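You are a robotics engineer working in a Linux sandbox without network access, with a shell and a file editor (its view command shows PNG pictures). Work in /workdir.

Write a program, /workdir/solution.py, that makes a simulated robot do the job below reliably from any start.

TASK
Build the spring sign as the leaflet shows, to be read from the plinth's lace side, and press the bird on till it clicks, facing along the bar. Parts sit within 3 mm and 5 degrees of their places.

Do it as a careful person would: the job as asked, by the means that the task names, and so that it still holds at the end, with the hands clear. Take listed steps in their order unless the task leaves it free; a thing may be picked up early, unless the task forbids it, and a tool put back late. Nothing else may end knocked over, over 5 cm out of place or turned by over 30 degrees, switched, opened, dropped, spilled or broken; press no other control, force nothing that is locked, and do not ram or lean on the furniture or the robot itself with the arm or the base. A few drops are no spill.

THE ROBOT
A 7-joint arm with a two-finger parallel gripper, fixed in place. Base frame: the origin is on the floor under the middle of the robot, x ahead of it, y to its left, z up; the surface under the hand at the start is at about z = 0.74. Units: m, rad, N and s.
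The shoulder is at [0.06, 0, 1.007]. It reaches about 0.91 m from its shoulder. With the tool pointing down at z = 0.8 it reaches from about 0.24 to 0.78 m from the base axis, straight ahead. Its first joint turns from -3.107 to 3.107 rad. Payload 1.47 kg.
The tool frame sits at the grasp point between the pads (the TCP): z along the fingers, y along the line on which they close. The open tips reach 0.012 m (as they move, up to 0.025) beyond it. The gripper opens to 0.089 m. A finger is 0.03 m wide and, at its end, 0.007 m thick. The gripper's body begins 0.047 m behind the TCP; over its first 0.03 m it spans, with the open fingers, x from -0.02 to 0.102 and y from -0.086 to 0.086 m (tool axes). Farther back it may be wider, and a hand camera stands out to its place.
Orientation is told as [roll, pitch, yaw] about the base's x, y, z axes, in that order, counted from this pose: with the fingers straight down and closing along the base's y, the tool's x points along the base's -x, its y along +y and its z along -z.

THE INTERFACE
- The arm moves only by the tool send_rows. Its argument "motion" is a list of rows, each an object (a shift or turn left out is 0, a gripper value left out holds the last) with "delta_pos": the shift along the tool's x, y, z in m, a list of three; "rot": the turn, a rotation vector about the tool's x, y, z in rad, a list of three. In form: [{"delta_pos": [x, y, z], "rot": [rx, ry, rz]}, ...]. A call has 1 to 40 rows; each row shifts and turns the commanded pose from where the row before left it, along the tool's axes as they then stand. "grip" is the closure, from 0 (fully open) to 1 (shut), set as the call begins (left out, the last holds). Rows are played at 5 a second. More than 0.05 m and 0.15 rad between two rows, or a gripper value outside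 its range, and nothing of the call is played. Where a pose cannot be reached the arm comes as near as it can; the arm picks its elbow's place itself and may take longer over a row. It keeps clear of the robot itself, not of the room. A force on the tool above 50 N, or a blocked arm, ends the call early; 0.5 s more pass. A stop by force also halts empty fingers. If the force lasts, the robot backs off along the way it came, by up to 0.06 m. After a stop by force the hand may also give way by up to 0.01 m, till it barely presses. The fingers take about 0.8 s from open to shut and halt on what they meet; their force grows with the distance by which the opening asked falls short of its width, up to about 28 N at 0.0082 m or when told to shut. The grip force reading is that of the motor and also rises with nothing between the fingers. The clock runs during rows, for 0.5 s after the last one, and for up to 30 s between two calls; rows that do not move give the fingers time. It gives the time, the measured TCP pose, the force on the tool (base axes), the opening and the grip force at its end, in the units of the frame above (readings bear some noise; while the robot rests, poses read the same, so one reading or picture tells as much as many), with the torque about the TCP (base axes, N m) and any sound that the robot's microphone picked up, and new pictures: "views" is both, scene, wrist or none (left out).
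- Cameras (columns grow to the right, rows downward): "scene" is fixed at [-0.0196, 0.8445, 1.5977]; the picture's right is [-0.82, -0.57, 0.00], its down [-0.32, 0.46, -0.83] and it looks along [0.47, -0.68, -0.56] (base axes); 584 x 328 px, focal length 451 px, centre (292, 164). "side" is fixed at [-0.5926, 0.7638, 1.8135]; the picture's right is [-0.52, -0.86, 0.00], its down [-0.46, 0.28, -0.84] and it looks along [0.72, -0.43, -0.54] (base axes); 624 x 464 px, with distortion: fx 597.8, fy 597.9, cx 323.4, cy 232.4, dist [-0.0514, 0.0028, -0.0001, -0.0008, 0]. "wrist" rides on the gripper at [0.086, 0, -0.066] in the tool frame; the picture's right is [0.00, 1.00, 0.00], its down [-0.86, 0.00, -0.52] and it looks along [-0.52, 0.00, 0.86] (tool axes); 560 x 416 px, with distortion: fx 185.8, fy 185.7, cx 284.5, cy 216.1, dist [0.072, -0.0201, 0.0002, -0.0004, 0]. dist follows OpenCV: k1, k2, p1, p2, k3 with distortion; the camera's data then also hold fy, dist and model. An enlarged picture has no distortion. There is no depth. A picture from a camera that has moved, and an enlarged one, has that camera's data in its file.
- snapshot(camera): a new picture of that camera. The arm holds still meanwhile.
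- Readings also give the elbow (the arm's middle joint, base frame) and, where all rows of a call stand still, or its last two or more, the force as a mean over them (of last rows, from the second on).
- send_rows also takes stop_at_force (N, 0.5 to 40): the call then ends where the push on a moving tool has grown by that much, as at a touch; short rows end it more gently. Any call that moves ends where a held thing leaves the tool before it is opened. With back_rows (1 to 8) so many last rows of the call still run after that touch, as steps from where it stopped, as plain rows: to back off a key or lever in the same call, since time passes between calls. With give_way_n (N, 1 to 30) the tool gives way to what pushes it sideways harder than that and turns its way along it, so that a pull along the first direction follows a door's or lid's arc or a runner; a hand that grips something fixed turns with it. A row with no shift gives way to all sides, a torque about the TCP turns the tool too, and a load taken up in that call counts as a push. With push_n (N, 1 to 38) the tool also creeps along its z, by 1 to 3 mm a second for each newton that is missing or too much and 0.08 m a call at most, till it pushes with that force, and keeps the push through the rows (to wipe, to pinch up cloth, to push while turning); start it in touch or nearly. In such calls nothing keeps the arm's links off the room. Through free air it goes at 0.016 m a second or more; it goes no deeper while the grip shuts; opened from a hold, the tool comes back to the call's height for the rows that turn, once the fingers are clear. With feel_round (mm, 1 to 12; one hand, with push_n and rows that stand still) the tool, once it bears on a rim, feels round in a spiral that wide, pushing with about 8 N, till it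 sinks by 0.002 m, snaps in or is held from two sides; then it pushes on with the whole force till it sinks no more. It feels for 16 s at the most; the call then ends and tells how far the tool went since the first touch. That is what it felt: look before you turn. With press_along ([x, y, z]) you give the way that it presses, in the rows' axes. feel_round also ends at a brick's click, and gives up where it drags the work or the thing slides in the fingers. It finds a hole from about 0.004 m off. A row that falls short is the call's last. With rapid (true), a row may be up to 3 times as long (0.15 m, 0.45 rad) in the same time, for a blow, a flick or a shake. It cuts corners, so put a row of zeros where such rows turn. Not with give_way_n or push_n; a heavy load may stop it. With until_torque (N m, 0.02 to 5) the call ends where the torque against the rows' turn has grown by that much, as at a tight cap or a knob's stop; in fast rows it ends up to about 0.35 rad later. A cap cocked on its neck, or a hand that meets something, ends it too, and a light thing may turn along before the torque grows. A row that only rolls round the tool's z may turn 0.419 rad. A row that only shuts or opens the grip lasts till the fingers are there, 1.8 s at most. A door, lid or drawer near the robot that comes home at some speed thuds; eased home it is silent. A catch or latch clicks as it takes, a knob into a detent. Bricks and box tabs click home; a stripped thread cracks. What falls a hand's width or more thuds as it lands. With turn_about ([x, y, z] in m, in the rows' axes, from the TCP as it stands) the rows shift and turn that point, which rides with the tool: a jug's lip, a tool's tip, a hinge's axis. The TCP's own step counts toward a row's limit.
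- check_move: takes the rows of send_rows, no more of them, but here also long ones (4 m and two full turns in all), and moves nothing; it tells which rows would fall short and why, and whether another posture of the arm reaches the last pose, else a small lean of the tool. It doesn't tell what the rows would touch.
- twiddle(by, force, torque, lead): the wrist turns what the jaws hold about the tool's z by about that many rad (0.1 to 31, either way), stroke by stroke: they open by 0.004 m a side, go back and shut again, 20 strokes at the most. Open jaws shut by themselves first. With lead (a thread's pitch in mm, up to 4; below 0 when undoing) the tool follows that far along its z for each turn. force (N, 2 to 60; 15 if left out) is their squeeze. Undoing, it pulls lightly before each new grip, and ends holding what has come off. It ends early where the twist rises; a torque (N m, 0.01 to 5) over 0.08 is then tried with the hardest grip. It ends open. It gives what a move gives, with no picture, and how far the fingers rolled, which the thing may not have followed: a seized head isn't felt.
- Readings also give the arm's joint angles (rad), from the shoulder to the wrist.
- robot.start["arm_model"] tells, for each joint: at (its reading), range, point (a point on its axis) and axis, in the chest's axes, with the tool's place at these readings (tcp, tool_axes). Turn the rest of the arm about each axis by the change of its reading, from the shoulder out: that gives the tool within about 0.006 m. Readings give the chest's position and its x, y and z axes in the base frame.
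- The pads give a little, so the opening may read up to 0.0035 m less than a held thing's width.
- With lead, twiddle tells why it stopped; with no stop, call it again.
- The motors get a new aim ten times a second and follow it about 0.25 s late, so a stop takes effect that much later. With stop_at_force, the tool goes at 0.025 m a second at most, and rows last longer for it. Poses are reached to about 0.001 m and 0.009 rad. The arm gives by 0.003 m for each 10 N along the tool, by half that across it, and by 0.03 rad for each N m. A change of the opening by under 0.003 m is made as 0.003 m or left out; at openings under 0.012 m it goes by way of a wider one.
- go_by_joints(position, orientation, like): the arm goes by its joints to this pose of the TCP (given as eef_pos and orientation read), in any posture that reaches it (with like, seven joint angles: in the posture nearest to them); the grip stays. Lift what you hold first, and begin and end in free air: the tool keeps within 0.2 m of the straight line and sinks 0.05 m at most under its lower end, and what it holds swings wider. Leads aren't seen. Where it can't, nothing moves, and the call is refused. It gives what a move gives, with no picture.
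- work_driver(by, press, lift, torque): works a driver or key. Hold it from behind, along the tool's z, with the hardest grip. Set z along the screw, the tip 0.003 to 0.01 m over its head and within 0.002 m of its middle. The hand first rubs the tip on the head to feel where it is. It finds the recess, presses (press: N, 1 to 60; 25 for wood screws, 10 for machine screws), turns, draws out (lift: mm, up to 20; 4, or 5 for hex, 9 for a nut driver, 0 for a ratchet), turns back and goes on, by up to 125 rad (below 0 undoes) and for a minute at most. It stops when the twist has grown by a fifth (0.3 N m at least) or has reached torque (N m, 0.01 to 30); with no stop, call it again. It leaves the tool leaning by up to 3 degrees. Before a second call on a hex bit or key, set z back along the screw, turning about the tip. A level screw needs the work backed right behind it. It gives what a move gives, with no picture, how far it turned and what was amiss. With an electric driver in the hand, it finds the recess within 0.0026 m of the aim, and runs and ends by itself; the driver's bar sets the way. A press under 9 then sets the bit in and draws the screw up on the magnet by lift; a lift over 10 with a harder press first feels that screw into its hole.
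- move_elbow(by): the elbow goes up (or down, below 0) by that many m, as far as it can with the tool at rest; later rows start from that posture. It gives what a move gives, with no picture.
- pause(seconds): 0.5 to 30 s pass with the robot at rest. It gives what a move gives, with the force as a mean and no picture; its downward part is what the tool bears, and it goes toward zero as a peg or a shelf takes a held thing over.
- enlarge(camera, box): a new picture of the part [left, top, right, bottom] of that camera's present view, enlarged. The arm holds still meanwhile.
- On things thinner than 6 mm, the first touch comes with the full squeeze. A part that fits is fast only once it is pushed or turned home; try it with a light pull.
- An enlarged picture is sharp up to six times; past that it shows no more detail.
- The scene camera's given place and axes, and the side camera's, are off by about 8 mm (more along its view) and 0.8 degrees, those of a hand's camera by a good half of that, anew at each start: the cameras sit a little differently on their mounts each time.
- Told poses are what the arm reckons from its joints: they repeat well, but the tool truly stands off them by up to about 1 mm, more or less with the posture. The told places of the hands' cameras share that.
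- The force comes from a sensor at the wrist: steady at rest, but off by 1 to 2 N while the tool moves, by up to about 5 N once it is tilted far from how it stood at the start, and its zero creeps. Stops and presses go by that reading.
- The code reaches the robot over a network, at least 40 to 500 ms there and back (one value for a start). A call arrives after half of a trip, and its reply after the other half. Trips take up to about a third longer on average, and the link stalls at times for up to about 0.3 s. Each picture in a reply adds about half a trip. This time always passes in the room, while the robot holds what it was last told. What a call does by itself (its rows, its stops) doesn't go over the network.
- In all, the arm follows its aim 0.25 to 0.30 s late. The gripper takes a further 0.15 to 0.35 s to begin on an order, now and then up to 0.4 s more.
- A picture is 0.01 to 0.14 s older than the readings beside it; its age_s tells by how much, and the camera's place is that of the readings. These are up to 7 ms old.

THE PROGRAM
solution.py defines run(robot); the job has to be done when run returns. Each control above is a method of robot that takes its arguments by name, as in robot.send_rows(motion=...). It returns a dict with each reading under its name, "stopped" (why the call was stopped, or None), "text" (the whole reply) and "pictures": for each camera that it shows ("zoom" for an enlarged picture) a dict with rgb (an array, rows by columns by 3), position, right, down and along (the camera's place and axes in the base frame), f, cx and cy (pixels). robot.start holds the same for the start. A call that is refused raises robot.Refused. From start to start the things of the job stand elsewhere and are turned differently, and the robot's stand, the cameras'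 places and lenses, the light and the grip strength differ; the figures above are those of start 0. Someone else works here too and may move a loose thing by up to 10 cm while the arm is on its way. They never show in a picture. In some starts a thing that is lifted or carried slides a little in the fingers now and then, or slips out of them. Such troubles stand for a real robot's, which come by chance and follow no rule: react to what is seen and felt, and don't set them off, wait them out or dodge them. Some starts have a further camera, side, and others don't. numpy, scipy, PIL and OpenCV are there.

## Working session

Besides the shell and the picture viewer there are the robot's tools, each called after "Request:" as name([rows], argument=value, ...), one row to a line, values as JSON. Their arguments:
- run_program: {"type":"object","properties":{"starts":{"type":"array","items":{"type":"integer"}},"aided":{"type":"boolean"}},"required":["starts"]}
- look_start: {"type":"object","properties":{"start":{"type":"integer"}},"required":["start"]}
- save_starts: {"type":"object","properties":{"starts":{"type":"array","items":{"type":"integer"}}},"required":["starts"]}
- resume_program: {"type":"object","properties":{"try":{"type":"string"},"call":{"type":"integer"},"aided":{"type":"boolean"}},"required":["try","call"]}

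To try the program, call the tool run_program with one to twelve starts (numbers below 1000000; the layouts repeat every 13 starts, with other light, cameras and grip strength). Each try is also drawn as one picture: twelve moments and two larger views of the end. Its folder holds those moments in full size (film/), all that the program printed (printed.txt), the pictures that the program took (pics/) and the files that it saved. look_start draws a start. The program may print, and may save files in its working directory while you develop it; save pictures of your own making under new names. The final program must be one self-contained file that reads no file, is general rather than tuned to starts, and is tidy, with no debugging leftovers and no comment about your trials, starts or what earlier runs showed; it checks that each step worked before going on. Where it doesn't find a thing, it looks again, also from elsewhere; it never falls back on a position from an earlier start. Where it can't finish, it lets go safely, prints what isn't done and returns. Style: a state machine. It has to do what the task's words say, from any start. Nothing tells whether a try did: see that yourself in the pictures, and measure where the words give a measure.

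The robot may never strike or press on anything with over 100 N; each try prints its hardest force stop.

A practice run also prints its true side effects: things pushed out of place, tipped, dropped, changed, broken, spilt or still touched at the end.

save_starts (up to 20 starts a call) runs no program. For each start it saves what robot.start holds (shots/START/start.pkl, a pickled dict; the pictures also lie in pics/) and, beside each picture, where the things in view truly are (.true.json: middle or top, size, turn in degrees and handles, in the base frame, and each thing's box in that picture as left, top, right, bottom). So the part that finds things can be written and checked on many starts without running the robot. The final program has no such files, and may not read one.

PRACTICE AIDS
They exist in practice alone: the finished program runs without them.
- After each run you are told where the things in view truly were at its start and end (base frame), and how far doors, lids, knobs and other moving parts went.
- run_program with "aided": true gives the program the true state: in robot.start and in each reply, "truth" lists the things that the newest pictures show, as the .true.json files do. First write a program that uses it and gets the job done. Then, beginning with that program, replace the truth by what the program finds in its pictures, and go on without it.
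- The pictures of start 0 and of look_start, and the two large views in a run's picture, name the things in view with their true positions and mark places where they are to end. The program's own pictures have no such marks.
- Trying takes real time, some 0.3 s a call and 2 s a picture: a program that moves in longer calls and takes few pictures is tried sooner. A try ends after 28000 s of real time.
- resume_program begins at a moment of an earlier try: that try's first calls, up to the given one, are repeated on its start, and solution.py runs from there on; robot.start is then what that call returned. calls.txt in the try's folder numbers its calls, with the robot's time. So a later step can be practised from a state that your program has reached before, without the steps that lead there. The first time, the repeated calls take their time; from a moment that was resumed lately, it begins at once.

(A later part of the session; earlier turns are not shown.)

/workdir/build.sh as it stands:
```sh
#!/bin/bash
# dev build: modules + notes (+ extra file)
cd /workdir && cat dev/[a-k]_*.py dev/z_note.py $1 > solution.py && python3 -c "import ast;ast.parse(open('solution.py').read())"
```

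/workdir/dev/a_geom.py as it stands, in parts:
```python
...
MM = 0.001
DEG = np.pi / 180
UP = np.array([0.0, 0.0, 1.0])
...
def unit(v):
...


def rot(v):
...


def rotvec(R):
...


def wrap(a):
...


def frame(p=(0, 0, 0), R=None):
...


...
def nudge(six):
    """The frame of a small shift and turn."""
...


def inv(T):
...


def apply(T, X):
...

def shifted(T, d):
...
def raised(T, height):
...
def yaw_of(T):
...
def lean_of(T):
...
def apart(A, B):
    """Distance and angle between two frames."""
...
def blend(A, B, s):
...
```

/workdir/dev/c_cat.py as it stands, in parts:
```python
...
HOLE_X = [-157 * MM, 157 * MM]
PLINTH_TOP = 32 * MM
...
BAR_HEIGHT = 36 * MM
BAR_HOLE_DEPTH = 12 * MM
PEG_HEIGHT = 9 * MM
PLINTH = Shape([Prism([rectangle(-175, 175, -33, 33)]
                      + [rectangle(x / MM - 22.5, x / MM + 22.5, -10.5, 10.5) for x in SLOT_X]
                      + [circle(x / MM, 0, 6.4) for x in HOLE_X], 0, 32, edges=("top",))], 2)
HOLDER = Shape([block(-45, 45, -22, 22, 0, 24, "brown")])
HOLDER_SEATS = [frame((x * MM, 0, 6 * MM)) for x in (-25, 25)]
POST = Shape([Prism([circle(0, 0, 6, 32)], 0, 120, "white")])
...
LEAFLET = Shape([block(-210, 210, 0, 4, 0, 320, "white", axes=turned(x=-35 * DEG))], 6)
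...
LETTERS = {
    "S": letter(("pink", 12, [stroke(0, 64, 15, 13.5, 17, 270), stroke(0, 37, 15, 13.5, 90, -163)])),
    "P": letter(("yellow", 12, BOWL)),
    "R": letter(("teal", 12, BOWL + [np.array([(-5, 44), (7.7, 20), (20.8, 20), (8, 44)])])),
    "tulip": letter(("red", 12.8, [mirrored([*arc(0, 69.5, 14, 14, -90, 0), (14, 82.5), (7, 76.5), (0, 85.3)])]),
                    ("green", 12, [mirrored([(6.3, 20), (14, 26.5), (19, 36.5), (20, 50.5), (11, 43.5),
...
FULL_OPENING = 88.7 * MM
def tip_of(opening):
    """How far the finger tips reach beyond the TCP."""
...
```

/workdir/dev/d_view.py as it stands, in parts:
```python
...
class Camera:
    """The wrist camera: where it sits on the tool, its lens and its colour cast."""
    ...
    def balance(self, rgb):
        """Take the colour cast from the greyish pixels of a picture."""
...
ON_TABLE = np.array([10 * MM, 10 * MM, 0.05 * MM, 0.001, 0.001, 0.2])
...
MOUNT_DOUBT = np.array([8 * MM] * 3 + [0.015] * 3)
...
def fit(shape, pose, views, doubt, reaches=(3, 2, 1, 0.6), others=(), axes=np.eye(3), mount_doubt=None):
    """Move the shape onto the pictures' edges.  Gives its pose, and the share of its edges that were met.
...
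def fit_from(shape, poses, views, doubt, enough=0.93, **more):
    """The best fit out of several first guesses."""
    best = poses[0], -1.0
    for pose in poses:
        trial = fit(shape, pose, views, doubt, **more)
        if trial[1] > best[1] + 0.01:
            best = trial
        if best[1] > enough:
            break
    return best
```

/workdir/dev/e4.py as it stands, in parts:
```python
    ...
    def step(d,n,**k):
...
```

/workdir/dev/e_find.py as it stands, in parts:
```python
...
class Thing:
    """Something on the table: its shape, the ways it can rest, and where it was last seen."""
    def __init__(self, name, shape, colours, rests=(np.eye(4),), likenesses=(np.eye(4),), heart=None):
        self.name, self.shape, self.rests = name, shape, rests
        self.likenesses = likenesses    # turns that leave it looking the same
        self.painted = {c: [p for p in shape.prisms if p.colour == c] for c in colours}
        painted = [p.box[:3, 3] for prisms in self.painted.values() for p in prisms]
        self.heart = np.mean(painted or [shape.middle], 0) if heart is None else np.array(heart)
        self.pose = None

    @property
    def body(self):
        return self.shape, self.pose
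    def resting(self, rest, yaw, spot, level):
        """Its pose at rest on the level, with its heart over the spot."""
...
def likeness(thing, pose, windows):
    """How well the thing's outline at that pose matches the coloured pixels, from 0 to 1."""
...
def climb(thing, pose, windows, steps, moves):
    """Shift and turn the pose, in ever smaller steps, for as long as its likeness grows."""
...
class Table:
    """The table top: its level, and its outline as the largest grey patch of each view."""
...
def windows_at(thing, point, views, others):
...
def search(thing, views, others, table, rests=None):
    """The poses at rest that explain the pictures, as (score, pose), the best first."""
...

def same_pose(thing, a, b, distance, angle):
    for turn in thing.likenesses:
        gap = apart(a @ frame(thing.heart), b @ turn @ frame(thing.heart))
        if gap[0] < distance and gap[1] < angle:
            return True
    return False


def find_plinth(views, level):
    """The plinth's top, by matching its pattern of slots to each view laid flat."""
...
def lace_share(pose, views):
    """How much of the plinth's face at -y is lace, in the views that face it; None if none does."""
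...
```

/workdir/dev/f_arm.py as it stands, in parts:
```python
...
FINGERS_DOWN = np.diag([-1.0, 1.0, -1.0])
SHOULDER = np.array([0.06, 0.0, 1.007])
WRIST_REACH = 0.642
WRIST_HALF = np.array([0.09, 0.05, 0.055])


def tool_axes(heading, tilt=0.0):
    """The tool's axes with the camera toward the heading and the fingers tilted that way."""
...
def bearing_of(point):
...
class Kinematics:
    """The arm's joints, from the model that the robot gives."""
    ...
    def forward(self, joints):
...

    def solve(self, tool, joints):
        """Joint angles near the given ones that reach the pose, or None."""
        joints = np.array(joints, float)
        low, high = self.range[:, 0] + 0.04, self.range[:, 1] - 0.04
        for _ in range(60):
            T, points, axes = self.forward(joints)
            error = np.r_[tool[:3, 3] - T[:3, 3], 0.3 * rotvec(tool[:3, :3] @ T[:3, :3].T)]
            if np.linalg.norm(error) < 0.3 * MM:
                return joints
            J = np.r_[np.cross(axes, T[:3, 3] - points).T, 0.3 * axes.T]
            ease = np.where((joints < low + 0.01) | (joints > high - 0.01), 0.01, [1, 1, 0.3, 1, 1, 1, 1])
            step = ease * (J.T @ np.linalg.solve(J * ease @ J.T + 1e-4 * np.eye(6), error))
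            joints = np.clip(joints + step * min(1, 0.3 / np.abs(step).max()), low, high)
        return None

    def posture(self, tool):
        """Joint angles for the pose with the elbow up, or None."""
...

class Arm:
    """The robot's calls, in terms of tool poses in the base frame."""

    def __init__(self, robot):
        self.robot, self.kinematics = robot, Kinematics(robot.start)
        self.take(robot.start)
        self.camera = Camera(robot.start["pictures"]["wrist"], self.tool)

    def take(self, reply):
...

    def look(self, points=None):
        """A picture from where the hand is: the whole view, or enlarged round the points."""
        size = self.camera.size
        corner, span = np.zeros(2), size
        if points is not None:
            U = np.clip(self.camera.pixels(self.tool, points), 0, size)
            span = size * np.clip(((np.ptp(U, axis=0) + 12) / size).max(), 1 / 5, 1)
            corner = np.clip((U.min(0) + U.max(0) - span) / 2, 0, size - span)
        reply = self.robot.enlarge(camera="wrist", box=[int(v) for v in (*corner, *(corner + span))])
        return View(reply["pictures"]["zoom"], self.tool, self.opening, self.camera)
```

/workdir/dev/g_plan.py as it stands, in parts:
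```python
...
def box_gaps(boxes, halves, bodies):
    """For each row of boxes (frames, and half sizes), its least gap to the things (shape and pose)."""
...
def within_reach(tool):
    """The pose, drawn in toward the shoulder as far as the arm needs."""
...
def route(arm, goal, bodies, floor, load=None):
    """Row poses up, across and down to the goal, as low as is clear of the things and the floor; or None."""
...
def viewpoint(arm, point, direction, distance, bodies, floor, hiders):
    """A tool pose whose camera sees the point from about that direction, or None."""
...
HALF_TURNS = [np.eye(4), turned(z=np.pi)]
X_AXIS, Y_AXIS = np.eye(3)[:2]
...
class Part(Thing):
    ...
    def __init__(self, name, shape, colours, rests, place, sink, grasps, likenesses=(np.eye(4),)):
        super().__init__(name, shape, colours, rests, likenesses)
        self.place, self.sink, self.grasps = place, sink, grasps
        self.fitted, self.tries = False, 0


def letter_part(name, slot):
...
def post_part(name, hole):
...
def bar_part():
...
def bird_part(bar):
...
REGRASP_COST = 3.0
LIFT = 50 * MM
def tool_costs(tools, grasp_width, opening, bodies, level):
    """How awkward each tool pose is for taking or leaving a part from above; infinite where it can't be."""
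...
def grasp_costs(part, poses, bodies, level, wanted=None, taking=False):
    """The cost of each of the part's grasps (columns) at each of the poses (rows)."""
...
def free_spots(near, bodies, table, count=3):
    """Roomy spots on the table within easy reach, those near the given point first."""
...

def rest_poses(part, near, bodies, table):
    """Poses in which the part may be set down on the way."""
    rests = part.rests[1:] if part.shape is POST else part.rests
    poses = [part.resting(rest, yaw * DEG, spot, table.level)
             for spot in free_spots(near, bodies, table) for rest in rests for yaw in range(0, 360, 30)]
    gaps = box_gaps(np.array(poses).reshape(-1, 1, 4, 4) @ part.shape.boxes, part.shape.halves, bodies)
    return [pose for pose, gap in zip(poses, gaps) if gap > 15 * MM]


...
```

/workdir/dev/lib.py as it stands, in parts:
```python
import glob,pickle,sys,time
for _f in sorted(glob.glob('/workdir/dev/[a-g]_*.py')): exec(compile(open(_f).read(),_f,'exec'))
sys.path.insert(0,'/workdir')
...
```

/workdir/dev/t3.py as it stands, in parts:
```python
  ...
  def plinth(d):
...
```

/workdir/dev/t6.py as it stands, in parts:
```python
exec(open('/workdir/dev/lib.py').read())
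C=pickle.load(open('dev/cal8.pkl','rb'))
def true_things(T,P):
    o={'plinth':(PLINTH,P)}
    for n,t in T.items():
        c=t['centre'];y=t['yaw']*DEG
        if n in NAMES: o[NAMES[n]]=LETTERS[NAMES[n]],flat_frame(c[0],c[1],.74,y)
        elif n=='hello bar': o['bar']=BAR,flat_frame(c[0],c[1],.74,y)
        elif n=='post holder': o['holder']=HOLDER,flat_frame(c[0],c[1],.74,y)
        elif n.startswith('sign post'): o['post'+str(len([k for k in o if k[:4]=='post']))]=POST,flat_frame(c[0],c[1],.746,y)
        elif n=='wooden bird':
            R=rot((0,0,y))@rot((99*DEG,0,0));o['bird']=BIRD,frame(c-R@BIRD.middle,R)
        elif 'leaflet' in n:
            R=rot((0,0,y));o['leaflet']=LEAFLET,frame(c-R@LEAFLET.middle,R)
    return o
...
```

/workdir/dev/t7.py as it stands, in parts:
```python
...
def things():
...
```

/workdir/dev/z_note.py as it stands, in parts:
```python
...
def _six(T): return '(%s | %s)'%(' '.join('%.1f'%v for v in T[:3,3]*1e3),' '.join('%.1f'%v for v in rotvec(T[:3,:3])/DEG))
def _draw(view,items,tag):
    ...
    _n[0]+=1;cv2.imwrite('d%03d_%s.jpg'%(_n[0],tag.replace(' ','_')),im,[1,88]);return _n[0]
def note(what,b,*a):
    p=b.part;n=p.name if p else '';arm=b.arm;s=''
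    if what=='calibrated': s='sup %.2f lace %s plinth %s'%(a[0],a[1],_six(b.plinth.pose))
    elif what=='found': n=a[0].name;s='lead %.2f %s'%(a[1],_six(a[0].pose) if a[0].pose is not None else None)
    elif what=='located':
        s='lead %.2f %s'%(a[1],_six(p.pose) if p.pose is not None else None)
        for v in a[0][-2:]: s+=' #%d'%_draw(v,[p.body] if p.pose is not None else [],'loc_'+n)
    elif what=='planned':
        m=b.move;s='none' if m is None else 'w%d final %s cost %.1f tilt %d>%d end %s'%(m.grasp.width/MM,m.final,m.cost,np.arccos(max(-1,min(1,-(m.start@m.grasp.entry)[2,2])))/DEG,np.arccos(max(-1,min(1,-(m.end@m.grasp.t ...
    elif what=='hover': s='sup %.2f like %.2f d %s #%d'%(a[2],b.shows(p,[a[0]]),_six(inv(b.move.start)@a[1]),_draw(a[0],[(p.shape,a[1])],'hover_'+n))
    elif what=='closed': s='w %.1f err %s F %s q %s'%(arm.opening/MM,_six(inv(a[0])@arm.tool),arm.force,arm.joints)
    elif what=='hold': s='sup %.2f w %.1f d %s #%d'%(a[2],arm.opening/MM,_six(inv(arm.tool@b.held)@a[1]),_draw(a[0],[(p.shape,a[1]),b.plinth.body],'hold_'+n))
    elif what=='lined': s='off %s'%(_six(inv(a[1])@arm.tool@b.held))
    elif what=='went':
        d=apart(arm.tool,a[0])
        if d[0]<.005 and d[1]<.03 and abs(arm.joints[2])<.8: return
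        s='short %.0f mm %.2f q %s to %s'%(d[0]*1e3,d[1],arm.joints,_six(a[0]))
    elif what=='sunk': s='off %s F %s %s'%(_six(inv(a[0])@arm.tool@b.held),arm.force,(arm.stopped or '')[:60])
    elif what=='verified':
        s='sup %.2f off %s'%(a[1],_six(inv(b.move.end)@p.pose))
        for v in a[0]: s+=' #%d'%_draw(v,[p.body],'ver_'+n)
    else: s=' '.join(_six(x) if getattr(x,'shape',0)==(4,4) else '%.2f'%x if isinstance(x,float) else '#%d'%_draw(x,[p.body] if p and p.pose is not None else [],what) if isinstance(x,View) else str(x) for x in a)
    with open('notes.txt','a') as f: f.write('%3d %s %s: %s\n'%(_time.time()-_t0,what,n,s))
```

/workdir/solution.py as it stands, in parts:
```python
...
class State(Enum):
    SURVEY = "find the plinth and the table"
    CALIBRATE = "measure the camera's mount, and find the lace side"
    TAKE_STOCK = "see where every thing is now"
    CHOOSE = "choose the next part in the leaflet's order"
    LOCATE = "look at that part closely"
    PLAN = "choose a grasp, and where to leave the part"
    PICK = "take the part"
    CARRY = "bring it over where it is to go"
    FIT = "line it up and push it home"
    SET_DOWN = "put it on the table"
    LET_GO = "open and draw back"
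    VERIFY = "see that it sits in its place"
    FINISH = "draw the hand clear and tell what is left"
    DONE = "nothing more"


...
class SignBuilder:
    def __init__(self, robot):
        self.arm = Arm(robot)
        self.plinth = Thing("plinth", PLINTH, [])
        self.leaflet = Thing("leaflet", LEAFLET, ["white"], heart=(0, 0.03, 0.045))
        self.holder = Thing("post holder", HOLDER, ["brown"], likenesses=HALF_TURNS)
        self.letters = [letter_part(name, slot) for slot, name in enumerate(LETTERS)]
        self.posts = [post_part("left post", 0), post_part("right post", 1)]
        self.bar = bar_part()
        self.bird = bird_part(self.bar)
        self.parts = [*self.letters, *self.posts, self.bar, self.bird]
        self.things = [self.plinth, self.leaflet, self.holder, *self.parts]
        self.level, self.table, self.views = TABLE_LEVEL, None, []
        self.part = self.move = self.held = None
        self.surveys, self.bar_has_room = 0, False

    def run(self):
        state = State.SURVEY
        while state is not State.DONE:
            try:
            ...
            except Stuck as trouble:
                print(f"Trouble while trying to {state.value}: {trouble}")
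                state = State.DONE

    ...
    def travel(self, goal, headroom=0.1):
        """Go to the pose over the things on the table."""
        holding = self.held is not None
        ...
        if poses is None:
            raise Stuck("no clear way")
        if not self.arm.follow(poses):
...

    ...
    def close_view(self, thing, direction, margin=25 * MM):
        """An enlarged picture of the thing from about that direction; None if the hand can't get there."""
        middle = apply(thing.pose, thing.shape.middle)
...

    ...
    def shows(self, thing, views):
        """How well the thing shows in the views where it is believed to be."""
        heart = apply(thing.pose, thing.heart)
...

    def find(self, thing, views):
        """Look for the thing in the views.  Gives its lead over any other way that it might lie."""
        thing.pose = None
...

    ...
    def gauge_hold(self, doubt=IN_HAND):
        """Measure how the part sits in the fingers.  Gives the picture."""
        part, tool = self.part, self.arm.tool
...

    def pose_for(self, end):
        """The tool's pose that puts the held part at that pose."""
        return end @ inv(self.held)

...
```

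```bash
cd /workdir && cp -r dev dev_old1 && python3 - <<'EOF'
import re
p='dev/c_cat.py';s=open(p).read()
s=s.replace("BAR_HOLE_DEPTH = 12 * MM","BAR_HOLE_DEPTH = 8 * MM")
open(p,'w').write(s)

p='dev/f_arm.py';s=open(p).read()
a=s.index('class Arm:');b=s.index('    def look(self')
s=s[:a]+'''class Trouble(Exception):
    """A step didn't go as it should."""


class Arm:
    """The robot's calls, in terms of tool poses in the base frame."""

    def __init__(self, robot):
        self.robot, self.kinematics = robot, Kinematics(robot.start)
        self.take(robot.start)
        self.camera = Camera(robot.start["pictures"]["wrist"], self.tool)

    def take(self, reply):
        axes = Rotation.from_euler("xyz", reply["orientation"]).as_matrix() @ FINGERS_DOWN
        self.tool, self.joints = frame(reply["eef_pos"], axes), np.array(reply["joint angles"])
        self.opening, self.force = reply["grip_width"], np.array(reply["wrist_force"])
        self.stopped, self.told = reply.get("stopped") or "", reply.get("text", "")

    def send(self, rows, **options):
        """Play the rows.  Any stop is trouble, but for a touch that was asked for."""
        self.take(self.robot.send_rows(motion=rows, **options))
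        if "left the tool" in self.stopped or self.stopped and not {"stop_at_force", "push_n"} & set(options):
            raise Trouble(self.stopped.split(";")[0])

    def follow(self, poses, **options):
        """Pass through the poses, a row for each, till a touch ends the move."""
        steps = [inv(a) @ b for a, b in zip([self.tool, *poses], poses)]
        rows = [{"delta_pos": step[:3, 3].tolist(), "rot": rotvec(step[:3, :3]).tolist()} for step in steps]
        for first in range(0, len(rows), 40):
            self.send(rows[first:first + 40], **options)
            if self.stopped:
                break

    def glide(self, goal, pace=20 * MM, **options):
        """Go straight to the pose, by that much a row at most."""
        distance, angle = apart(self.tool, goal)
        count = int(max(distance / pace, angle / 0.1)) + 1
        self.follow([blend(self.tool, goal, (k + 1) / count) for k in range(count)], **options)

    def touch(self, goal, force, pace=4 * MM):
        """Go straight toward the pose.  True if the tool met something on the way."""
        self.glide(goal, pace, stop_at_force=force)
        return bool(self.stopped)

    def settle(self, goal, points=np.zeros((1, 3)), tolerance=0.5 * MM):
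        """Correct the pose till those points of the tool are where the goal has them."""
        for attempt in range(6):
            miss = np.linalg.norm((apply(self.tool, points) - apply(goal, points)) * (1, 1, 0.3), axis=1).max()
            if miss < tolerance * (1 + 0.1 * attempt) and apart(self.tool, goal)[1] < 0.012:
                break
            self.glide(goal if attempt < 2 else blend(self.tool, goal, 0.6), 10 * MM)

    def open_to(self, opening):
        self.send([{}], grip=float(np.clip(1 - opening / FULL_OPENING, 0, 1)))

    def wait(self, seconds=0.5):
        self.take(self.robot.pause(seconds=seconds))

    def twist(self):
        """How far the joints are from the usual posture for this pose, and that posture."""
        usual = self.kinematics.posture(self.tool)
        return (0.0, None) if usual is None else (np.abs(usual - self.joints).max(), usual)

    def elbow_up(self):
        """Bring the elbow back over the arm if it has swung out."""
        twist, usual = self.twist()
        if twist and np.linalg.norm(self.kinematics.elbow(usual) - self.kinematics.elbow(self.joints)) > 0.07:
            self.take(self.robot.move_elbow(by=0.3))

    def unwind(self):
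        """In free air, bring all joints back to the usual posture."""
        self.elbow_up()
        twist, usual = self.twist()
        if twist > 0.4:
            angles = Rotation.from_matrix(self.tool[:3, :3] @ FINGERS_DOWN).as_euler("xyz")
            with suppress(self.robot.Refused):
                self.take(self.robot.go_by_joints(position=self.tool[:3, 3].tolist(), orientation=angles.tolist(),
                                                  like=usual.tolist()))
            self.wait()

    def press(self, force, rows=5, **options):
        """Push straight down with that force."""
        self.send([{}] * rows, push_n=force, press_along=(-self.tool[2, :3]).tolist(), **options)

    def ease_off(self, idle):
        """Draw back by as much as the arm has given, so that it bears about the idle force again."""
        excess = self.force[2] - idle[2] - 1.5
        if excess > 1.5:
            self.glide(raised(self.tool, excess * GIVE), 3 * MM)

'''+s[b:]
s=s.replace("WRIST_HALF = np.array([0.09, 0.05, 0.055])","WRIST_HALF = np.array([0.09, 0.05, 0.055])\nGIVE = 0.3 * MM    # along the tool, for each newton")
s=s.replace('''    def solve(self, tool, joints):''','''    def elbow(self, joints):
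        return self.forward(joints)[1][3]

    def solve(self, tool, joints):''')
open(p,'w').write(s)

p='dev/g_plan.py';s=open(p).read()
a=s.index('def rest_poses(')
s=s[:a]+'''def roomy(part, poses, bodies, table):
    """Those of the poses at which the part is well on the table and clear of the things."""
    gaps = box_gaps(np.array(poses).reshape(-1, 1, 4, 4) @ part.shape.boxes, part.shape.halves, bodies)
    return [pose for pose, gap in zip(poses, gaps) if gap > 15 * MM
            and min(map(table.margin, apply(pose, [part.shape.lo, part.shape.hi]))) > 30 * MM]


def rest_poses(part, bodies, table):
    """Poses in which the part may be set down on the way."""
    rests = part.rests[1:] if part.shape is POST else part.rests
    return roomy(part, [part.resting(rest, yaw * DEG, spot, table.level) for rest in rests for yaw in range(0, 360, 30)
                        for spot in free_spots(part.pose[:3, 3], bodies, table)], bodies, table)


class Move:
    """Take the part at one pose with a grasp, and leave it at another; final if that is its place."""

    def __init__(self, grasp, start, end, final):
        self.grasp, self.start, self.end, self.final = grasp, start, end, final


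def cheapest_move(part, starts, taking, ends, leaving, places, kinematics):
    """The move of least cost that the arm can reach, or None.  The first few ends are the part's places."""
    while np.isfinite(total := taking.min(0) + leaving.min(0, initial=np.inf)).any():
        g = total.argmin()
        i, j, grasp = taking[:, g].argmin(), leaving[:, g].argmin(), part.grasps[g]
        if kinematics.posture(starts[i] @ grasp.entry) is None:
            taking[i, g] = np.inf
        elif kinematics.posture(ends[j] @ grasp.tool) is None:
            leaving[j, g] = np.inf
        else:
            note("cost", None, total[g])
            return Move(grasp, starts[i], ends[j], j < places)
    return None


def plan_move(part, place, bodies, table, kinematics):
    """The first move of the cheapest way to the place, setting the part down between grasps if need be."""
    starts = [part.pose @ turn for turn in part.likenesses]
    places = [place @ turn for turn in part.likenesses if turn[2, 2] > 0]
    final = np.array([np.inf if grasp.final is None else grasp.final for grasp in part.grasps])
    taking = grasp_costs(part, starts, bodies, table.level, taking=True)
    ends, leaving = places, grasp_costs(part, places, bodies, table.level, np.isfinite(final)) + final
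    if (taking.min(0) + leaving.min(0)).min() > REGRASP_COST:
        stops, onward = rest_poses(part, bodies, table), leaving.min(0)
        square = np.array([grasp.entry is grasp.tool for grasp in part.grasps])
        at_stops = grasp_costs(part, stops, bodies, table.level, square | np.isfinite(taking.min(0)))
        for _ in range(3):
            by_stop = at_stops + (at_stops + onward)[:, square].min(1, keepdims=True) + REGRASP_COST
            onward = np.minimum(onward, by_stop.min(0, initial=np.inf))
        ends, leaving = places + stops, np.vstack([leaving, by_stop])
    return cheapest_move(part, starts, taking, ends, leaving, len(places), kinematics)


def plan_shift(part, bodies, later, table, kinematics):
    """A short move that keeps the part easy to take once the things stand as they will later; None if needless."""
    offsets = sorted(product(range(-60, 61, 30), range(-70, 71, 10)), key=lambda xy: np.hypot(*xy))
    stops = roomy(part, [part.pose @ frame((x * MM, y * MM, 0)) for x, y in offsets], bodies, table)
    here, *there = grasp_costs(part, [part.pose, *stops], later, table.level, taking=True).min(1)
    if here < min(there, default=np.inf) + 1.0:
        return None
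    taking = grasp_costs(part, [part.pose], bodies, table.level, taking=True)
    leaving = grasp_costs(part, stops, bodies, table.level, np.isfinite(taking[0]))
    leaving += np.array([[cost + 4 * apart(part.pose, stop)[0]] for cost, stop in zip(there, stops)]).reshape(-1, 1)
    return cheapest_move(part, [part.pose], taking, stops, leaving, 0, kinematics)


def plan_leaving(grasp, held, ends, bodies, level, kinematics):
    """The best of the poses to leave a part at, as it really sits in the fingers; or None."""
    tools = np.array(ends).reshape(-1, 4, 4) @ inv(held)
    costs = tool_costs(tools, grasp.width, grasp.opening, bodies, level)
    return next((ends[k] for k in np.argsort(costs)
                 if np.isfinite(costs[k]) and kinematics.posture(tools[k]) is not None), None)
'''
s=s.replace('''def rest_poses(part, bodies, table):
    """Poses in which the part may be set down on the way."""
    rests = part.rests[1:] if part.shape is POST else part.rests
    return roomy(part, [part.resting(rest, yaw * DEG, spot, table.level) for rest in rests for yaw in range(0, 360, 30)
                        for spot in free_spots(part.pose[:3, 3], bodies, table)], bodies, table)''','''def rest_poses(part, bodies, table):
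    """Poses in which the part may be set down on the way."""
    rests = part.rests[1:] if part.shape is POST else part.rests
    choices = product(free_spots(part.pose[:3, 3], bodies, table), rests, np.arange(0, 360, 30) * DEG)
    return roomy(part, [part.resting(rest, yaw, spot, table.level) for spot, rest, yaw in choices], bodies, table)''')
open(p,'w').write(s)
EOF
cat > dev/h_machine.py <<'EOF'


# ---------------------------------------------------------------- the state machine

class State(Enum):
    SURVEY = "find the plinth and the table"
    CALIBRATE = "measure the camera's mount and find the lace side"
    TAKE_STOCK = "see where every thing is now"
    CHOOSE = "choose the next part in the leaflet's order"
    LOCATE = "look at that part closely"
    PLAN = "choose a grasp, and where to leave the part"
    APPROACH = "go over the part and see that it is still there"
    GRIP = "take the part and lift it"
    CARRY = "bring the part over where it is to go"
    SET_DOWN = "put the part on the table"
    LINE_UP = "line the part up over its place"
    SINK = "lower the part into its place"
    PRESS_ON = "press the bird on till it clicks"
    LET_GO = "open and draw back"
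    VERIFY = "see that the part sits in its place"
    INSPECT = "look the whole sign over"
    RECOVER = "get clear after trouble"
    FINISH = "let go, draw back and tell what is left"
    DONE = "nothing more"


TABLE_LEVEL = 0.74
OVERVIEW = [(0.46, 0.27), (0.66, 0.17), (0.66, -0.17), (0.46, -0.27), (0.46, 0.0)]
OVERVIEW_HEIGHT = 1.04
IN_HAND = np.array([4 * MM, 0.5 * MM, 4 * MM, 0.01, 0.08, 0.01])
NEARLY_KNOWN = np.array([1.5 * MM, 1.5 * MM, 0.3 * MM, 0.001, 0.001, 0.02])
NEARLY_SEATED = np.array([3 * MM, 3 * MM, 3 * MM, 0.05, 0.05, 0.05])
MOST_PICKS = 10
MOST_SINKINGS = 6
MOST_TROUBLES = 40


class SignBuilder:
    """Each state is a method that does one step, checks it, and gives the next state."""

    def __init__(self, robot):
        self.arm = Arm(robot)
        self.plinth = Thing("plinth", PLINTH, [])
        self.leaflet = Thing("leaflet", LEAFLET, ["white"], heart=(0, 0.03, 0.045))
        self.holder = Thing("post holder", HOLDER, ["brown"], likenesses=HALF_TURNS)
        self.letters = [letter_part(name, slot) for slot, name in enumerate(LETTERS)]
        self.posts = [post_part("left post", 0), post_part("right post", 1)]
        self.bar = bar_part()
        self.bird = bird_part(self.bar)
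        self.parts = [*self.letters, *self.posts, self.bar, self.bird]
        self.things = [self.plinth, self.leaflet, self.bar, self.holder, *self.letters, *self.posts, self.bird]
        self.level, self.table, self.views = TABLE_LEVEL, None, []
        self.part = self.move = self.held = self.idle_force = None
        self.calibrated = self.bar_has_room = False
        self.troubles = self.overviews = self.sinkings = 0

    def run(self, state=State.SURVEY):
        while state is not State.DONE:
            note("state", self, state)
            try:
                state = getattr(self, state.name.lower())()
            except (Trouble, self.arm.robot.Refused) as trouble:
                print(f"Trouble while trying to {state.value}: {trouble}")
                note("trouble", self, state.name, trouble, self.arm.tool)
                self.troubles += 1
                state = State.RECOVER if self.troubles < MOST_TROUBLES else State.FINISH

    # ---- moving

    def bodies(self, *but):
        return [thing.body for thing in self.things if thing.pose is not None and thing not in but]

    def travel(self, goal, headroom=0.1):
        """Go to the pose over the things on the table."""
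        arm, holding = self.arm, self.held is not None
        poses = route(arm, goal, self.bodies(self.part) if holding else self.bodies(), self.level + headroom,
                      (self.part.shape, self.held) if holding else None)
        if poses is None:
            raise Trouble("no clear way")
        note("from", self)
        arm.follow(poses)
        arm.elbow_up()
        note("went", self, goal)
        if holding:
            self.part.pose = arm.tool @ self.held
        if apart(arm.tool, goal)[0] > 12 * MM or apart(arm.tool, goal)[1] > 0.1:
            raise Trouble("the arm fell short")

    def open_wide(self):
        if self.held is None and self.arm.opening < FULL_OPENING - 5 * MM:
            self.arm.open_to(FULL_OPENING)

    def pose_for(self, end):
        """The tool's pose that puts the held part at that pose."""
        return end @ inv(self.held)

    def place_of(self, part):
        """Where the part belongs: on the plinth, or on the bar's peg."""
        place = self.plinth.pose @ part.place
        return frame(apply(self.bar.pose, BAR_HEIGHT * UP), place[:3, :3]) if part is self.bird else place

    # ---- looking

    def overview(self):
        """Whole pictures of the table from high above it, from somewhat other places each time."""
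        shift = 0.04 * (self.overviews > 0) * rot((0, 0, 2.4 * self.overviews)) @ X_AXIS
        stations = [within_reach(frame(shift + (x, y, OVERVIEW_HEIGHT), tool_axes(0, 0.54))) for x, y in OVERVIEW]
        self.overviews, self.views = self.overviews + 1, []
        self.open_wide()
        for station in stations:
            self.travel(station, 0.15)
            if self.held is None:
                self.arm.unwind()
            self.views.append(self.arm.look())

    def close_view(self, thing, direction, margin=25 * MM):
        """An enlarged picture of the thing from about that direction; None if the hand can't get there."""
        middle = apply(thing.pose, thing.shape.middle)
        tool = viewpoint(self.arm, middle, unit(direction), 0.21 + 0.3 * thing.shape.radius,
                         self.bodies(), self.level + 0.11, self.bodies(thing))
        if tool is None:
            return None
        self.travel(tool)
        return self.look_at(*thing.body, margin)

    def look_at(self, shape, pose, margin=8 * MM):
        corners = np.array(list(product(*zip(shape.lo - margin, shape.hi + margin))))
        return self.arm.look(apply(pose, corners))

    def shows(self, thing, views):
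        """How well the thing shows in the views where it is believed to be."""
        heart = apply(thing.pose, thing.heart)
        return likeness(thing, thing.pose, windows_at(thing, heart, views, self.bodies(thing)))

    def find(self, thing, views):
        """Look for the thing in the views.  Gives its lead over any other way that it might lie."""
        thing.pose = None
        if thing in self.posts and self.find_in_holder(thing, views):
            return 1.0
        found = search(thing, views, self.bodies(), self.table)
        if not found or found[0][0] < 0.25:
            return 0.0
        best, thing.pose = found[0]
        return best - max((score for score, pose in found if not same_pose(thing, thing.pose, pose, 0.01, 0.5)), default=0)

    def find_in_holder(self, post, views):
        if self.holder.pose is None:
            return False
        taken = [other.pose for other in self.posts if other.pose is not None]
        for seat in sorted((self.holder.pose @ seat for seat in HOLDER_SEATS), key=lambda T: np.hypot(*T[:2, 3])):
            if all(apart(seat, pose)[0] > 15 * MM for pose in taken):
                post.pose, support = fit(POST, seat, views, ON_TABLE * (0.3, 0.3, 1, 10, 10, 0.001),
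                                         others=self.bodies(post))
                if support > 0.4 and self.shows(post, views) > 0.35:
                    return True
        post.pose = None
        return False

    def move_plinth(self, pose):
        """Take that as the plinth's pose; what is fitted goes along with it."""
        for thing in [part for part in self.parts if part.fitted]:
            thing.pose = pose @ inv(self.plinth.pose) @ thing.pose
        self.plinth.pose = pose

    def track_plinth(self, views):
        """Correct the plinth's pose by the views.  False if it doesn't show there."""
        guesses = [self.plinth.pose @ frame((x * MM, y * MM, 0)) for x in (0, 4, -4) for y in (0, 4, -4)]
        pose, support = fit_from(PLINTH, guesses, views, NEARLY_KNOWN * (2, 2, 1, 1, 1, 1), 0.8,
                                 others=self.bodies(self.plinth))
        note("base", self, support, inv(self.plinth.pose) @ pose)
        if support > 0.6:
            self.move_plinth(pose)
        return support > 0.6

    def gauge_hold(self):
        """Measure how the part sits in the fingers.  Gives the picture."""
        part, tool = self.part, self.arm.tool
        if self.arm.opening < 5 * MM:
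            raise Trouble(f"the {part.name} isn't between the fingers")
        view = self.look_at(part.shape, tool @ self.held, 12 * MM)
        guesses = slips(part, self.held, view)
        pose, support = fit_from(part.shape, guesses, [view], IN_HAND, 0.85, axes=tool[:3, :3])
        note("hold", self, view, pose, support)
        if support < 0.5:
            raise Trouble(f"the {part.name} doesn't show as it should in the fingers")
        self.held, part.pose = inv(tool) @ pose, pose
        return view

    def is_seated(self, part, views):
        """Whether the views show the part at its place; they correct its pose."""
        place = self.place_of(part)
        guesses = [raised(place, share * part.sink) for share in (0, 0.25, 0.5, 0.75, 1)]
        doubt = NEARLY_SEATED * (1, 1, 1, 1, 1, 0.001 if part.shape is POST else 1)
        part.pose, support = fit_from(part.shape, guesses, views, doubt, 0.8, others=self.bodies(part))
        distance, angle = apart(place @ frame(part.shape.middle), part.pose @ frame(part.shape.middle))
        note("verified", self, views, support, part, place)
        return support > 0.45 and distance < 3 * MM and angle < 5 * DEG

    # ---- the states: getting to know the table

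    def survey(self):
        self.overview()
        self.arm.camera.balance(np.vstack([view.raw for view in self.views]))
        score, pose, view = find_plinth(self.views, self.level)
        if score < 0.5:
            raise Trouble("the plinth doesn't show")
        self.plinth.pose, _ = fit(PLINTH, pose, [view], ON_TABLE, (6, 4, 3, 2))
        self.table = Table(self.views, self.level)
        self.find(self.leaflet, self.views)
        return State.CALIBRATE

    def calibrate(self):
        camera, views, mount = self.arm.camera, [], self.arm.camera.mount
        top = apply(self.plinth.pose, PLINTH_TOP * UP)
        along = wrap(2 * (yaw_of(self.plinth.pose) - bearing_of(top) + np.pi / 2)) / 2 + bearing_of(top) - np.pi / 2
        for turn, tilt, slant, distance in ((-1.2, 0, 0.55, 0.3), (0, 0, 0.3, 0.26), (0.5, 0.5, 0, 0.28),
                                            (1.57, 0.6, -0.25, 0.27), (2.64, -0.3, 0.6, 0.3), (3.14, 0, 0.3, 0.26)):
            axes = tool_axes(along + turn, tilt)
            eye = top + distance * rot((0, 0, along + turn)) @ rot((0, slant, 0)) @ UP
            with suppress(Trouble):
                self.travel(within_reach(frame(eye - axes @ camera.mount[:3, 3], axes)), 0.15)
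                views.append(self.look_at(*self.plinth.body, 15 * MM))
        if len(views) < 4:
            raise Trouble("too few views of the plinth")
        pose, support = fit(PLINTH, self.plinth.pose, views, np.array([0.01, 0.01, 0.001, 0.001, 0.001, 0.1]),
                            (12, 12, 8, 5, 3, 2, 1, 0.6), mount_doubt=MOUNT_DOUBT)
        shares = [lace_share(pose @ turn, views + self.views) for turn in HALF_TURNS]
        note("calibrated", self, support, shares, pose)
        if support < 0.85 or shares == [None, None]:
            camera.mount = mount
            raise Trouble("the views of the plinth don't agree")
        self.plinth.pose = pose @ HALF_TURNS[np.argmax([0.3 if share is None else share for share in shares])]
        self.level = self.table.level = pose[2, 3]
        self.leaflet.pose, self.calibrated = None, True
        return State.TAKE_STOCK

    def take_stock(self):
        if not self.views:
            self.overview()
        views, self.views = self.views, []
        if not self.track_plinth(views):
            self.refind_plinth(views)
        loose = [thing for thing in self.things[1:] if not thing.fitted and (self.held is None or thing is not self.part)]
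        for thing in loose:
            if thing.pose is not None and self.shows(thing, views) < 0.4:
                thing.pose = None
        for thing in loose:
            if thing.pose is None:
                lead = self.find(thing, views)
                note("found", self, thing, lead)
        return State.CHOOSE if self.held is None else State.CARRY

    def refind_plinth(self, views):
        _, pose, _ = find_plinth(views, self.level)
        pose = min((pose @ turn for turn in HALF_TURNS), key=lambda T: apart(T, self.plinth.pose)[1])
        self.move_plinth(fit(PLINTH, pose, views, ON_TABLE, (6, 4, 3, 2))[0])
        if not self.track_plinth(views):
            raise Trouble("the plinth doesn't show")

    # ---- the states: taking a part

    def choose(self):
        self.part = next((part for part in self.parts if not part.fitted), None)
        if self.part is None:
            return State.INSPECT
        if not self.bar_has_room and self.bar.pose is not None:
            if self.plan_room_for_bar() is None or self.bar.picks > 2:
                self.bar_has_room = True
            else:
                self.part = self.bar
        self.part.picks += 1
        if self.part.picks > MOST_PICKS:
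            return State.FINISH
        return State.TAKE_STOCK if self.part.pose is None else State.LOCATE

    def plan_room_for_bar(self):
        """A move of the bar away from the plinth, if the letters would bar the way to it later."""
        later = [(part.shape, self.plinth.pose @ part.place) for part in self.letters + self.posts]
        later += self.bodies(self.bar, *self.letters, *self.posts)
        return plan_shift(self.bar, self.bodies(self.bar), later, self.table, self.arm.kinematics)

    def locate(self):
        part, views = self.part, []
        self.open_wide()
        inward = unit((SHOULDER - part.pose[:3, 3]) * (1, 1, 0))
        face = part.pose[:3, 1] * np.sign(part.pose[:3, 1] @ inward)
        upright = lean_of(part.pose) < 0.3 and part.shape is not POST
        for turn in (-40, 40, 140, -140):
            view = self.close_view(part, rot((0, 0, turn * DEG)) @ (face if upright else inward) * 0.8 + UP)
            views += [view] * (view is not None)
            if len(views) < 2:
                continue
            lead = self.find(part, views)
            note("located", self, views, lead)
            if part.pose is None:
                return State.TAKE_STOCK
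            if lead > 0.06:
                return State.PLAN
        return State.TAKE_STOCK

    def plan(self):
        part = self.part
        if part is self.bar and not self.bar_has_room:
            self.move = self.plan_room_for_bar()
            self.bar_has_room = self.move is None
        else:
            self.move = plan_move(part, self.place_of(part), self.bodies(part), self.table, self.arm.kinematics)
        note("planned", self)
        return State.APPROACH if self.move else State.TAKE_STOCK

    def approach(self):
        part, move = self.part, self.move
        self.travel(raised(move.start @ move.grasp.entry, LIFT + 10 * MM))
        view = self.look_at(*part.body)
        part.pose, support = fit(part.shape, move.start, [view], NEARLY_KNOWN, (2, 1, 0.6), self.bodies(part))
        note("hover", self, view, part.pose, support)
        if support < 0.4 or self.shows(part, [view]) < 0.4:
            raise Trouble(f"the {part.name} isn't where it was")
        return State.GRIP

    def grip(self):
        arm, part, grasp = self.arm, self.part, self.move.grasp
        entry = part.pose @ grasp.entry
        arm.open_to(grasp.opening)
        arm.settle(raised(entry, LIFT))
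        if arm.touch(entry, 5, 5 * MM):
            raise Trouble(f"the hand met something on its way down to the {part.name}")
        arm.settle(entry)
        arm.open_to(0)
        note("closed", self, entry)
        if abs(arm.opening - grasp.width) > 4 * MM:
            raise Trouble(f"the fingers didn't close on the {part.name} as they should")
        self.held = inv(arm.tool) @ part.pose if grasp.entry is grasp.tool else inv(grasp.tool)
        arm.glide(raised(arm.tool, LIFT), 10 * MM)
        self.gauge_hold()
        self.sinkings = 0
        return State.CARRY

    # ---- the states: leaving a part

    def carry(self):
        part, move, bodies = self.part, self.move, self.bodies(self.part)
        if move.final:
            move.end = min((self.place_of(part) @ turn for turn in part.likenesses), key=lambda T: apart(T, move.end)[1])
        if plan_leaving(move.grasp, self.held, [move.end], bodies, self.level, self.arm.kinematics) is None:
            self.plan_aside()
        self.travel(raised(self.pose_for(move.end), 25 * MM + part.sink * move.final), 0.1 if move.final else 0.02)
        self.gauge_hold()
        return State.LINE_UP if move.final else State.SET_DOWN

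    def plan_aside(self):
        """Change the move, so that the held part is put on the table."""
        part, move, bodies = self.part, self.move, self.bodies(self.part)
        end = plan_leaving(move.grasp, self.held, rest_poses(part, bodies, self.table), bodies, self.level,
                           self.arm.kinematics)
        note("aside", self, end)
        if end is None:
            raise Trouble(f"no room to put the {part.name} down")
        move.end, move.final = end, False

    def set_down(self):
        arm, end = self.arm, self.move.end
        arm.settle(self.pose_for(raised(end, 6 * MM)), tolerance=MM)
        touched = arm.touch(raised(arm.tool, -12 * MM), 2.5, 2 * MM)
        note("sunk", self, end)
        if not touched:
            raise Trouble(f"the {self.part.name} didn't meet the table")
        self.part.pose = end
        return State.LET_GO

    def line_up(self):
        arm, part, move = self.arm, self.part, self.move
        arm.glide(self.pose_for(raised(move.end, part.sink + 5 * MM)), 8 * MM)
        view = self.gauge_hold()
        before = self.place_of(part)
        if not self.track_plinth([view]):
            raise Trouble("the plinth isn't where it was")
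        if part is self.bird:
            pose, support = fit(*self.bar.body, [view], NEARLY_KNOWN, (2, 1, 0.6), self.bodies(self.bar))
            note("bar", self, support, inv(self.bar.pose) @ pose)
            self.bar.pose = pose if support > 0.6 else self.bar.pose
        move.end = self.place_of(part) @ inv(before) @ move.end
        feet = [(x, 0, 0) for x in (HOLE_X if part is self.bar else [0])]
        above = raised(move.end, part.sink + 5 * MM)
        arm.settle(self.pose_for(above), apply(self.held, feet))
        note("lined", self, view, above)
        self.idle_force = arm.force
        return State.SINK

    def proud_by(self):
        """How far the held part is above its place."""
        return (self.arm.tool @ self.held)[2, 3] - self.move.end[2, 3]

    def sink(self):
        arm, part = self.arm, self.part
        self.sinkings += 1
        touched = arm.touch(raised(arm.tool, -self.proud_by() - 6 * MM), 5)
        note("sunk", self, self.move.end)
        if touched and self.proud_by() > part.sink - 3 * MM and self.sinkings > 1:
            arm.press(8, feel_round=3)
            note("felt", self, self.move.end)
        elif touched and 1.5 * MM < self.proud_by() <= part.sink - 3 * MM:
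            arm.press(10)
            note("pushed", self, self.move.end)
        if touched and part is self.bird and self.proud_by() <= part.sink - 3 * MM:
            return State.PRESS_ON
        if touched and abs(self.proud_by()) < 2.5 * MM:
            arm.ease_off(self.idle_force)
            part.pose = self.move.end
            return State.LET_GO
        arm.glide(raised(arm.tool, part.sink + 6 * MM - self.proud_by()), 5 * MM)
        if self.sinkings < MOST_SINKINGS:
            return State.LINE_UP
        self.plan_aside()
        return State.CARRY

    def press_on(self):
        for force in (15, 25, 35):
            self.arm.press(force, 10)
            note("pushed", self, self.move.end)
            if "click" in self.arm.told:
                break
        self.arm.ease_off(self.idle_force)
        note("eased", self, self.move.end)
        self.part.pose = self.move.end
        return State.LET_GO

    def let_go(self):
        arm = self.arm
        self.held = None
        arm.open_to(self.move.grasp.opening)
        arm.glide(raised(arm.tool, LIFT + 10 * MM), 10 * MM)
        return State.VERIFY if self.move.final else State.CHOOSE

    def verify(self):
        part = self.part
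        self.open_wide()
        views = [self.close_view(part, self.plinth.pose[:3, :3] @ (side, -0.7, 1), 20 * MM) for side in (0.6, -0.6)]
        views = [view for view in views if view]
        if not views:
            raise Trouble(f"no view of the {part.name}")
        self.track_plinth(views)
        part.fitted = self.is_seated(part, views)
        return State.CHOOSE if part.fitted else State.TAKE_STOCK

    # ---- the states: trouble, and the end

    def inspect(self):
        return State.FINISH

    def recover(self):
        arm = self.arm
        if self.held is not None and arm.opening < 5 * MM:
            self.held = self.part.pose = None
        if self.held is None and arm.opening < FULL_OPENING - 5 * MM:
            arm.open_to(max(arm.opening + 12 * MM, self.move.grasp.opening))
        arm.glide(within_reach(raised(arm.tool, max(self.level + 0.2 - arm.tool[2, 3], 0.03))), 10 * MM)
        self.views = []
        return State.TAKE_STOCK if self.calibrated else State.SURVEY

    def finish(self):
        with suppress(Trouble):
            self.travel(frame((*OVERVIEW[-1], OVERVIEW_HEIGHT), tool_axes(0)))
        missing = [part.name for part in self.parts if not part.fitted]
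        print("Not done: " + ", ".join(missing) + "." if missing else "The sign is built.")
        return State.DONE


def run(robot):
    SignBuilder(robot).run()
EOF
python3 - <<'EOF'
p='/workdir/dev/e_find.py';s=open(p).read()
s=s.replace("        self.pose = None\n\n    @property\n    def body","        self.pose, self.fitted = None, False\n\n    @property\n    def body")
s=s.replace('''def same_pose(''','''def slips(thing, held, view):
    """Likely poses of a held thing: as it was, then as it may have slid or swung between the pads."""
    tool = view.tool
    yield tool @ held
    pad = frame((tip_of(view.opening) - 15 * MM) * UP)
    down = unit(-tool[2, :3] * (1, 0, 1))
    poses = [tool @ pad @ nudge(np.r_[(drop * down + side * np.cross(down, (0, 1, 0))) * MM, 0, swing * DEG, 0])
             @ inv(pad) @ held for drop in range(-4, 21, 4) for side in range(-8, 9, 4) for swing in range(-24, 25, 8)]
    windows = windows_at(thing, apply(tool @ held, thing.heart), [view], [])
    moves = np.array([np.r_[tool[:3, 0], 0, 0, 0], np.r_[tool[:3, 2], 0, 0, 0],
                      np.r_[0, 0, 0, tool[:3, 1] / thing.shape.radius]])
    for pose in sorted(poses, key=lambda pose: -likeness(thing, pose, windows))[:4]:
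        yield climb(thing, pose, windows, (2 * MM, MM), moves)[1]
    for drop in (4, 8, 12):
        yield shifted(tool @ held, drop * MM * tool[:3, :3] @ down)


def same_pose(''')
open(p,'w').write(s)
p='/workdir/dev/d_view.py';s=open(p).read()
s=s.replace("    best = poses[0], -1.0\n","    best = None, -1.0\n")
open(p,'w').write(s)
p='/workdir/dev/g_plan.py';s=open(p).read()
s=s.replace("        self.fitted, self.tries = False, 0\n","        self.picks = 0\n")
open(p,'w').write(s)
p='/workdir/dev/z_note.py';s=open(p).read()
s=s.replace('''def note(what,b,*a):
    p=b.part''','''_calls=[0];_cost=[0]
def _dump(b):
    d={k:v for k,v in b.__dict__.items() if k in('level','table','calibrated','bar_has_room','troubles','overviews','sinkings','held','idle_force')}
    d['table']=None if b.table is None else dict(b.table.__dict__)
    d['things']=[(t.pose,t.fitted,getattr(t,'picks',0)) for t in b.things];d['cam']=dict(b.arm.camera.__dict__);d['kin']=dict(b.arm.kinematics.__dict__)
    d['part']=None if b.part is None else b.things.index(b.part)
    d['move']=None if b.move is None else (dict(b.move.grasp.__dict__),b.move.start,b.move.end,b.move.final)
    return d
class _Counted:
    def __init__(s,r): s._r=r;s.start=r.start;s.Refused=r.Refused
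    def __getattr__(s,k):
        f=getattr(s._r,k)
        def g(**kw):
            _calls[0]+=1;return f(**kw)
        return g
def run(robot):
    SignBuilder(_Counted(robot)).run()
_states={}
def note(what,b,*a):
    if what=='cost': _cost[0]=a[0];return
    if what=='state':
        _states[_calls[0]]=(a[0].name,_dump(b));_pickle.dump(_states,open('states.pkl','wb'));return
    if what=='from': b._from=b.arm.tool;return
    p=b.part''')
s=s.replace("_six(b.plinth.pose))","_six(a[2]))").replace("m.cost","_cost[0]")
s=s.replace("elif what=='sunk': s='off %s F %s %s'%(_six(inv(a[0])@arm.tool@b.held),arm.force,(arm.stopped or '')[:60])",
"elif what in('sunk','felt','pushed','eased'): s='off %s F %s %s %s'%(_six(inv(a[0])@arm.tool@b.held),arm.force,(arm.stopped or '')[:40],[l[:150] for l in arm.told.split('\\n') if l.split(':')[0] not in('clock','eef_pos','orientation','wrist_force','mean force','wrist_torque','grip_width','gripper_force','joint angles','elbow','chest position','chest axes') and 'stopped' not in l and l.strip()] or '')")
s=s.replace("""        s='sup %.2f off %s'%(a[1],_six(inv(b.move.end)@p.pose))
        for v in a[0]: s+=' #%d'%_draw(v,[p.body],'ver_'+n)""","""        p=a[2];n=p.name;s='sup %.2f off %s'%(a[1],_six(inv(frame(p.shape.middle))@inv(a[3])@p.pose@frame(p.shape.middle)))
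        for v in a[0]: s+=' #%d'%_draw(v,[p.body],'ver_'+n)
    elif what=='trouble': s='%s %s at %s from %s w %.1f'%(a[0],a[1],_six(a[2]),_six(getattr(b,'_from',a[2])),arm.opening/MM)""")
s=s.replace("f.write('%3d %s %s: %s\\n'%(_time.time()-_t0,what,n,s))","f.write('%3d c%d %s %s: %s\\n'%(_time.time()-_t0,_calls[0],what,n,s))")
open(p,'w').write(s)
p='/workdir/dev/lib.py';s=open(p).read()
s=s.replace("for _f in sorted","def note(*a): pass\nfor _f in sorted")
open(p,'w').write(s)
EOF
cat > dev/x2.py <<'EOF'
def run(robot):
    b=SignBuilder(_Counted(robot))
    b.parts=b.parts[6:]
    b.bar_has_room=True
    b.run()
EOF
./build.sh dev/x2.py
```

```text
(no output)
```

Request:
run_program(starts=[3,8])

```text
start 3: the program ran to its end; ended at 1634 s after 755 calls; force stops 0; side effects: none; picture: runs/012_start3/film.png
truly, at the start (base frame, m): pink letter middle [0.58, -0.269, 0.782], turned 137.0 degrees; yellow letter middle [0.502, 0.19, 0.782], turned 10.0 degrees; teal letter middle [0.721, -0.254, 0.782], turned 50.0 degrees; wooden tulip middle [0.642, 0.306, 0.783], turned -149.0 degrees; purple letter middle [0.636, -0.334, 0.782], turned -55.0 degrees; blue letter middle [0.466, 0.137, 0.782], turned 150.0 degrees; sign post middle [0.688, 0.361, 0.806], turned -52.0 degrees; sign post middle [0.719, 0.322, 0.806], turned -52.0 degrees; hello bar middle [0.755, 0.028, 0.762], turned -79.0 degrees; wooden bird middle [0.446, -0.183, 0.749], turned -165.0 degrees; sign plinth middle [0.637, 0.005, 0.756], turned -79.0 degrees
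truly, at the end (base frame, m): pink letter middle [0.58, -0.269, 0.782], turned 137.0 degrees; yellow letter middle [0.502, 0.19, 0.782], turned 10.0 degrees; teal letter middle [0.721, -0.254, 0.782], turned 50.0 degrees; wooden tulip middle [0.642, 0.306, 0.783], turned -149.0 degrees; purple letter middle [0.636, -0.334, 0.782], turned -55.0 degrees; blue letter middle [0.466, 0.137, 0.782], turned 150.0 degrees; sign post middle [0.608, 0.159, 0.816], turned 22.0 degrees; sign post middle [0.668, -0.15, 0.816], turned -23.0 degrees; hello bar middle [0.64, 0.002, 0.891], turned -79.0 degrees; wooden bird middle [0.446, -0.183, 0.749], turned -165.0 degrees; sign plinth middle [0.638, 0.005, 0.756], turned -79.0 degrees
Trouble while trying to look at that part closely: no clear way
Not done: bar, bird.

start 8: the program ran to its end; ended at 783 s after 450 calls; force stops 0; side effects: none; picture: runs/012_start8/film.png
truly, at the start (base frame, m): pink letter middle [0.855, -0.228, 0.782], turned 65.0 degrees; yellow letter middle [0.812, 0.355, 0.782], turned 130.0 degrees; teal letter middle [0.533, -0.15, 0.782], turned -135.0 degrees; wooden tulip middle [0.421, -0.026, 0.783], turned 103.0 degrees; purple letter middle [0.478, -0.08, 0.782], turned -67.0 degrees; blue letter middle [0.478, 0.201, 0.782], turned 52.0 degrees; sign post middle [0.689, 0.293, 0.806], turned -82.0 degrees; sign post middle [0.696, 0.244, 0.806], turned -82.0 degrees; hello bar middle [0.752, -0.052, 0.762], turned -85.0 degrees; wooden bird middle [0.488, -0.22, 0.749], turned -176.0 degrees; sign plinth middle [0.637, 0.005, 0.756], turned -79.0 degrees
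truly, at the end (base frame, m): pink letter middle [0.855, -0.228, 0.782], turned 65.0 degrees; yellow letter middle [0.812, 0.355, 0.782], turned 130.0 degrees; teal letter middle [0.533, -0.15, 0.782], turned -135.0 degrees; wooden tulip middle [0.421, -0.026, 0.783], turned 103.0 degrees; purple letter middle [0.478, -0.08, 0.782], turned -67.0 degrees; blue letter middle [0.478, 0.201, 0.782], turned 52.0 degrees; sign post middle [0.668, -0.149, 0.816], turned 160.0 degrees; sign post middle [0.607, 0.159, 0.816], turned 135.0 degrees; hello bar middle [0.638, 0.004, 0.884], turned -79.0 degrees; wooden bird middle [0.488, -0.22, 0.749], turned -176.0 degrees; sign plinth middle [0.637, 0.005, 0.756], turned -79.0 degrees
Not done: bar, bird.
```

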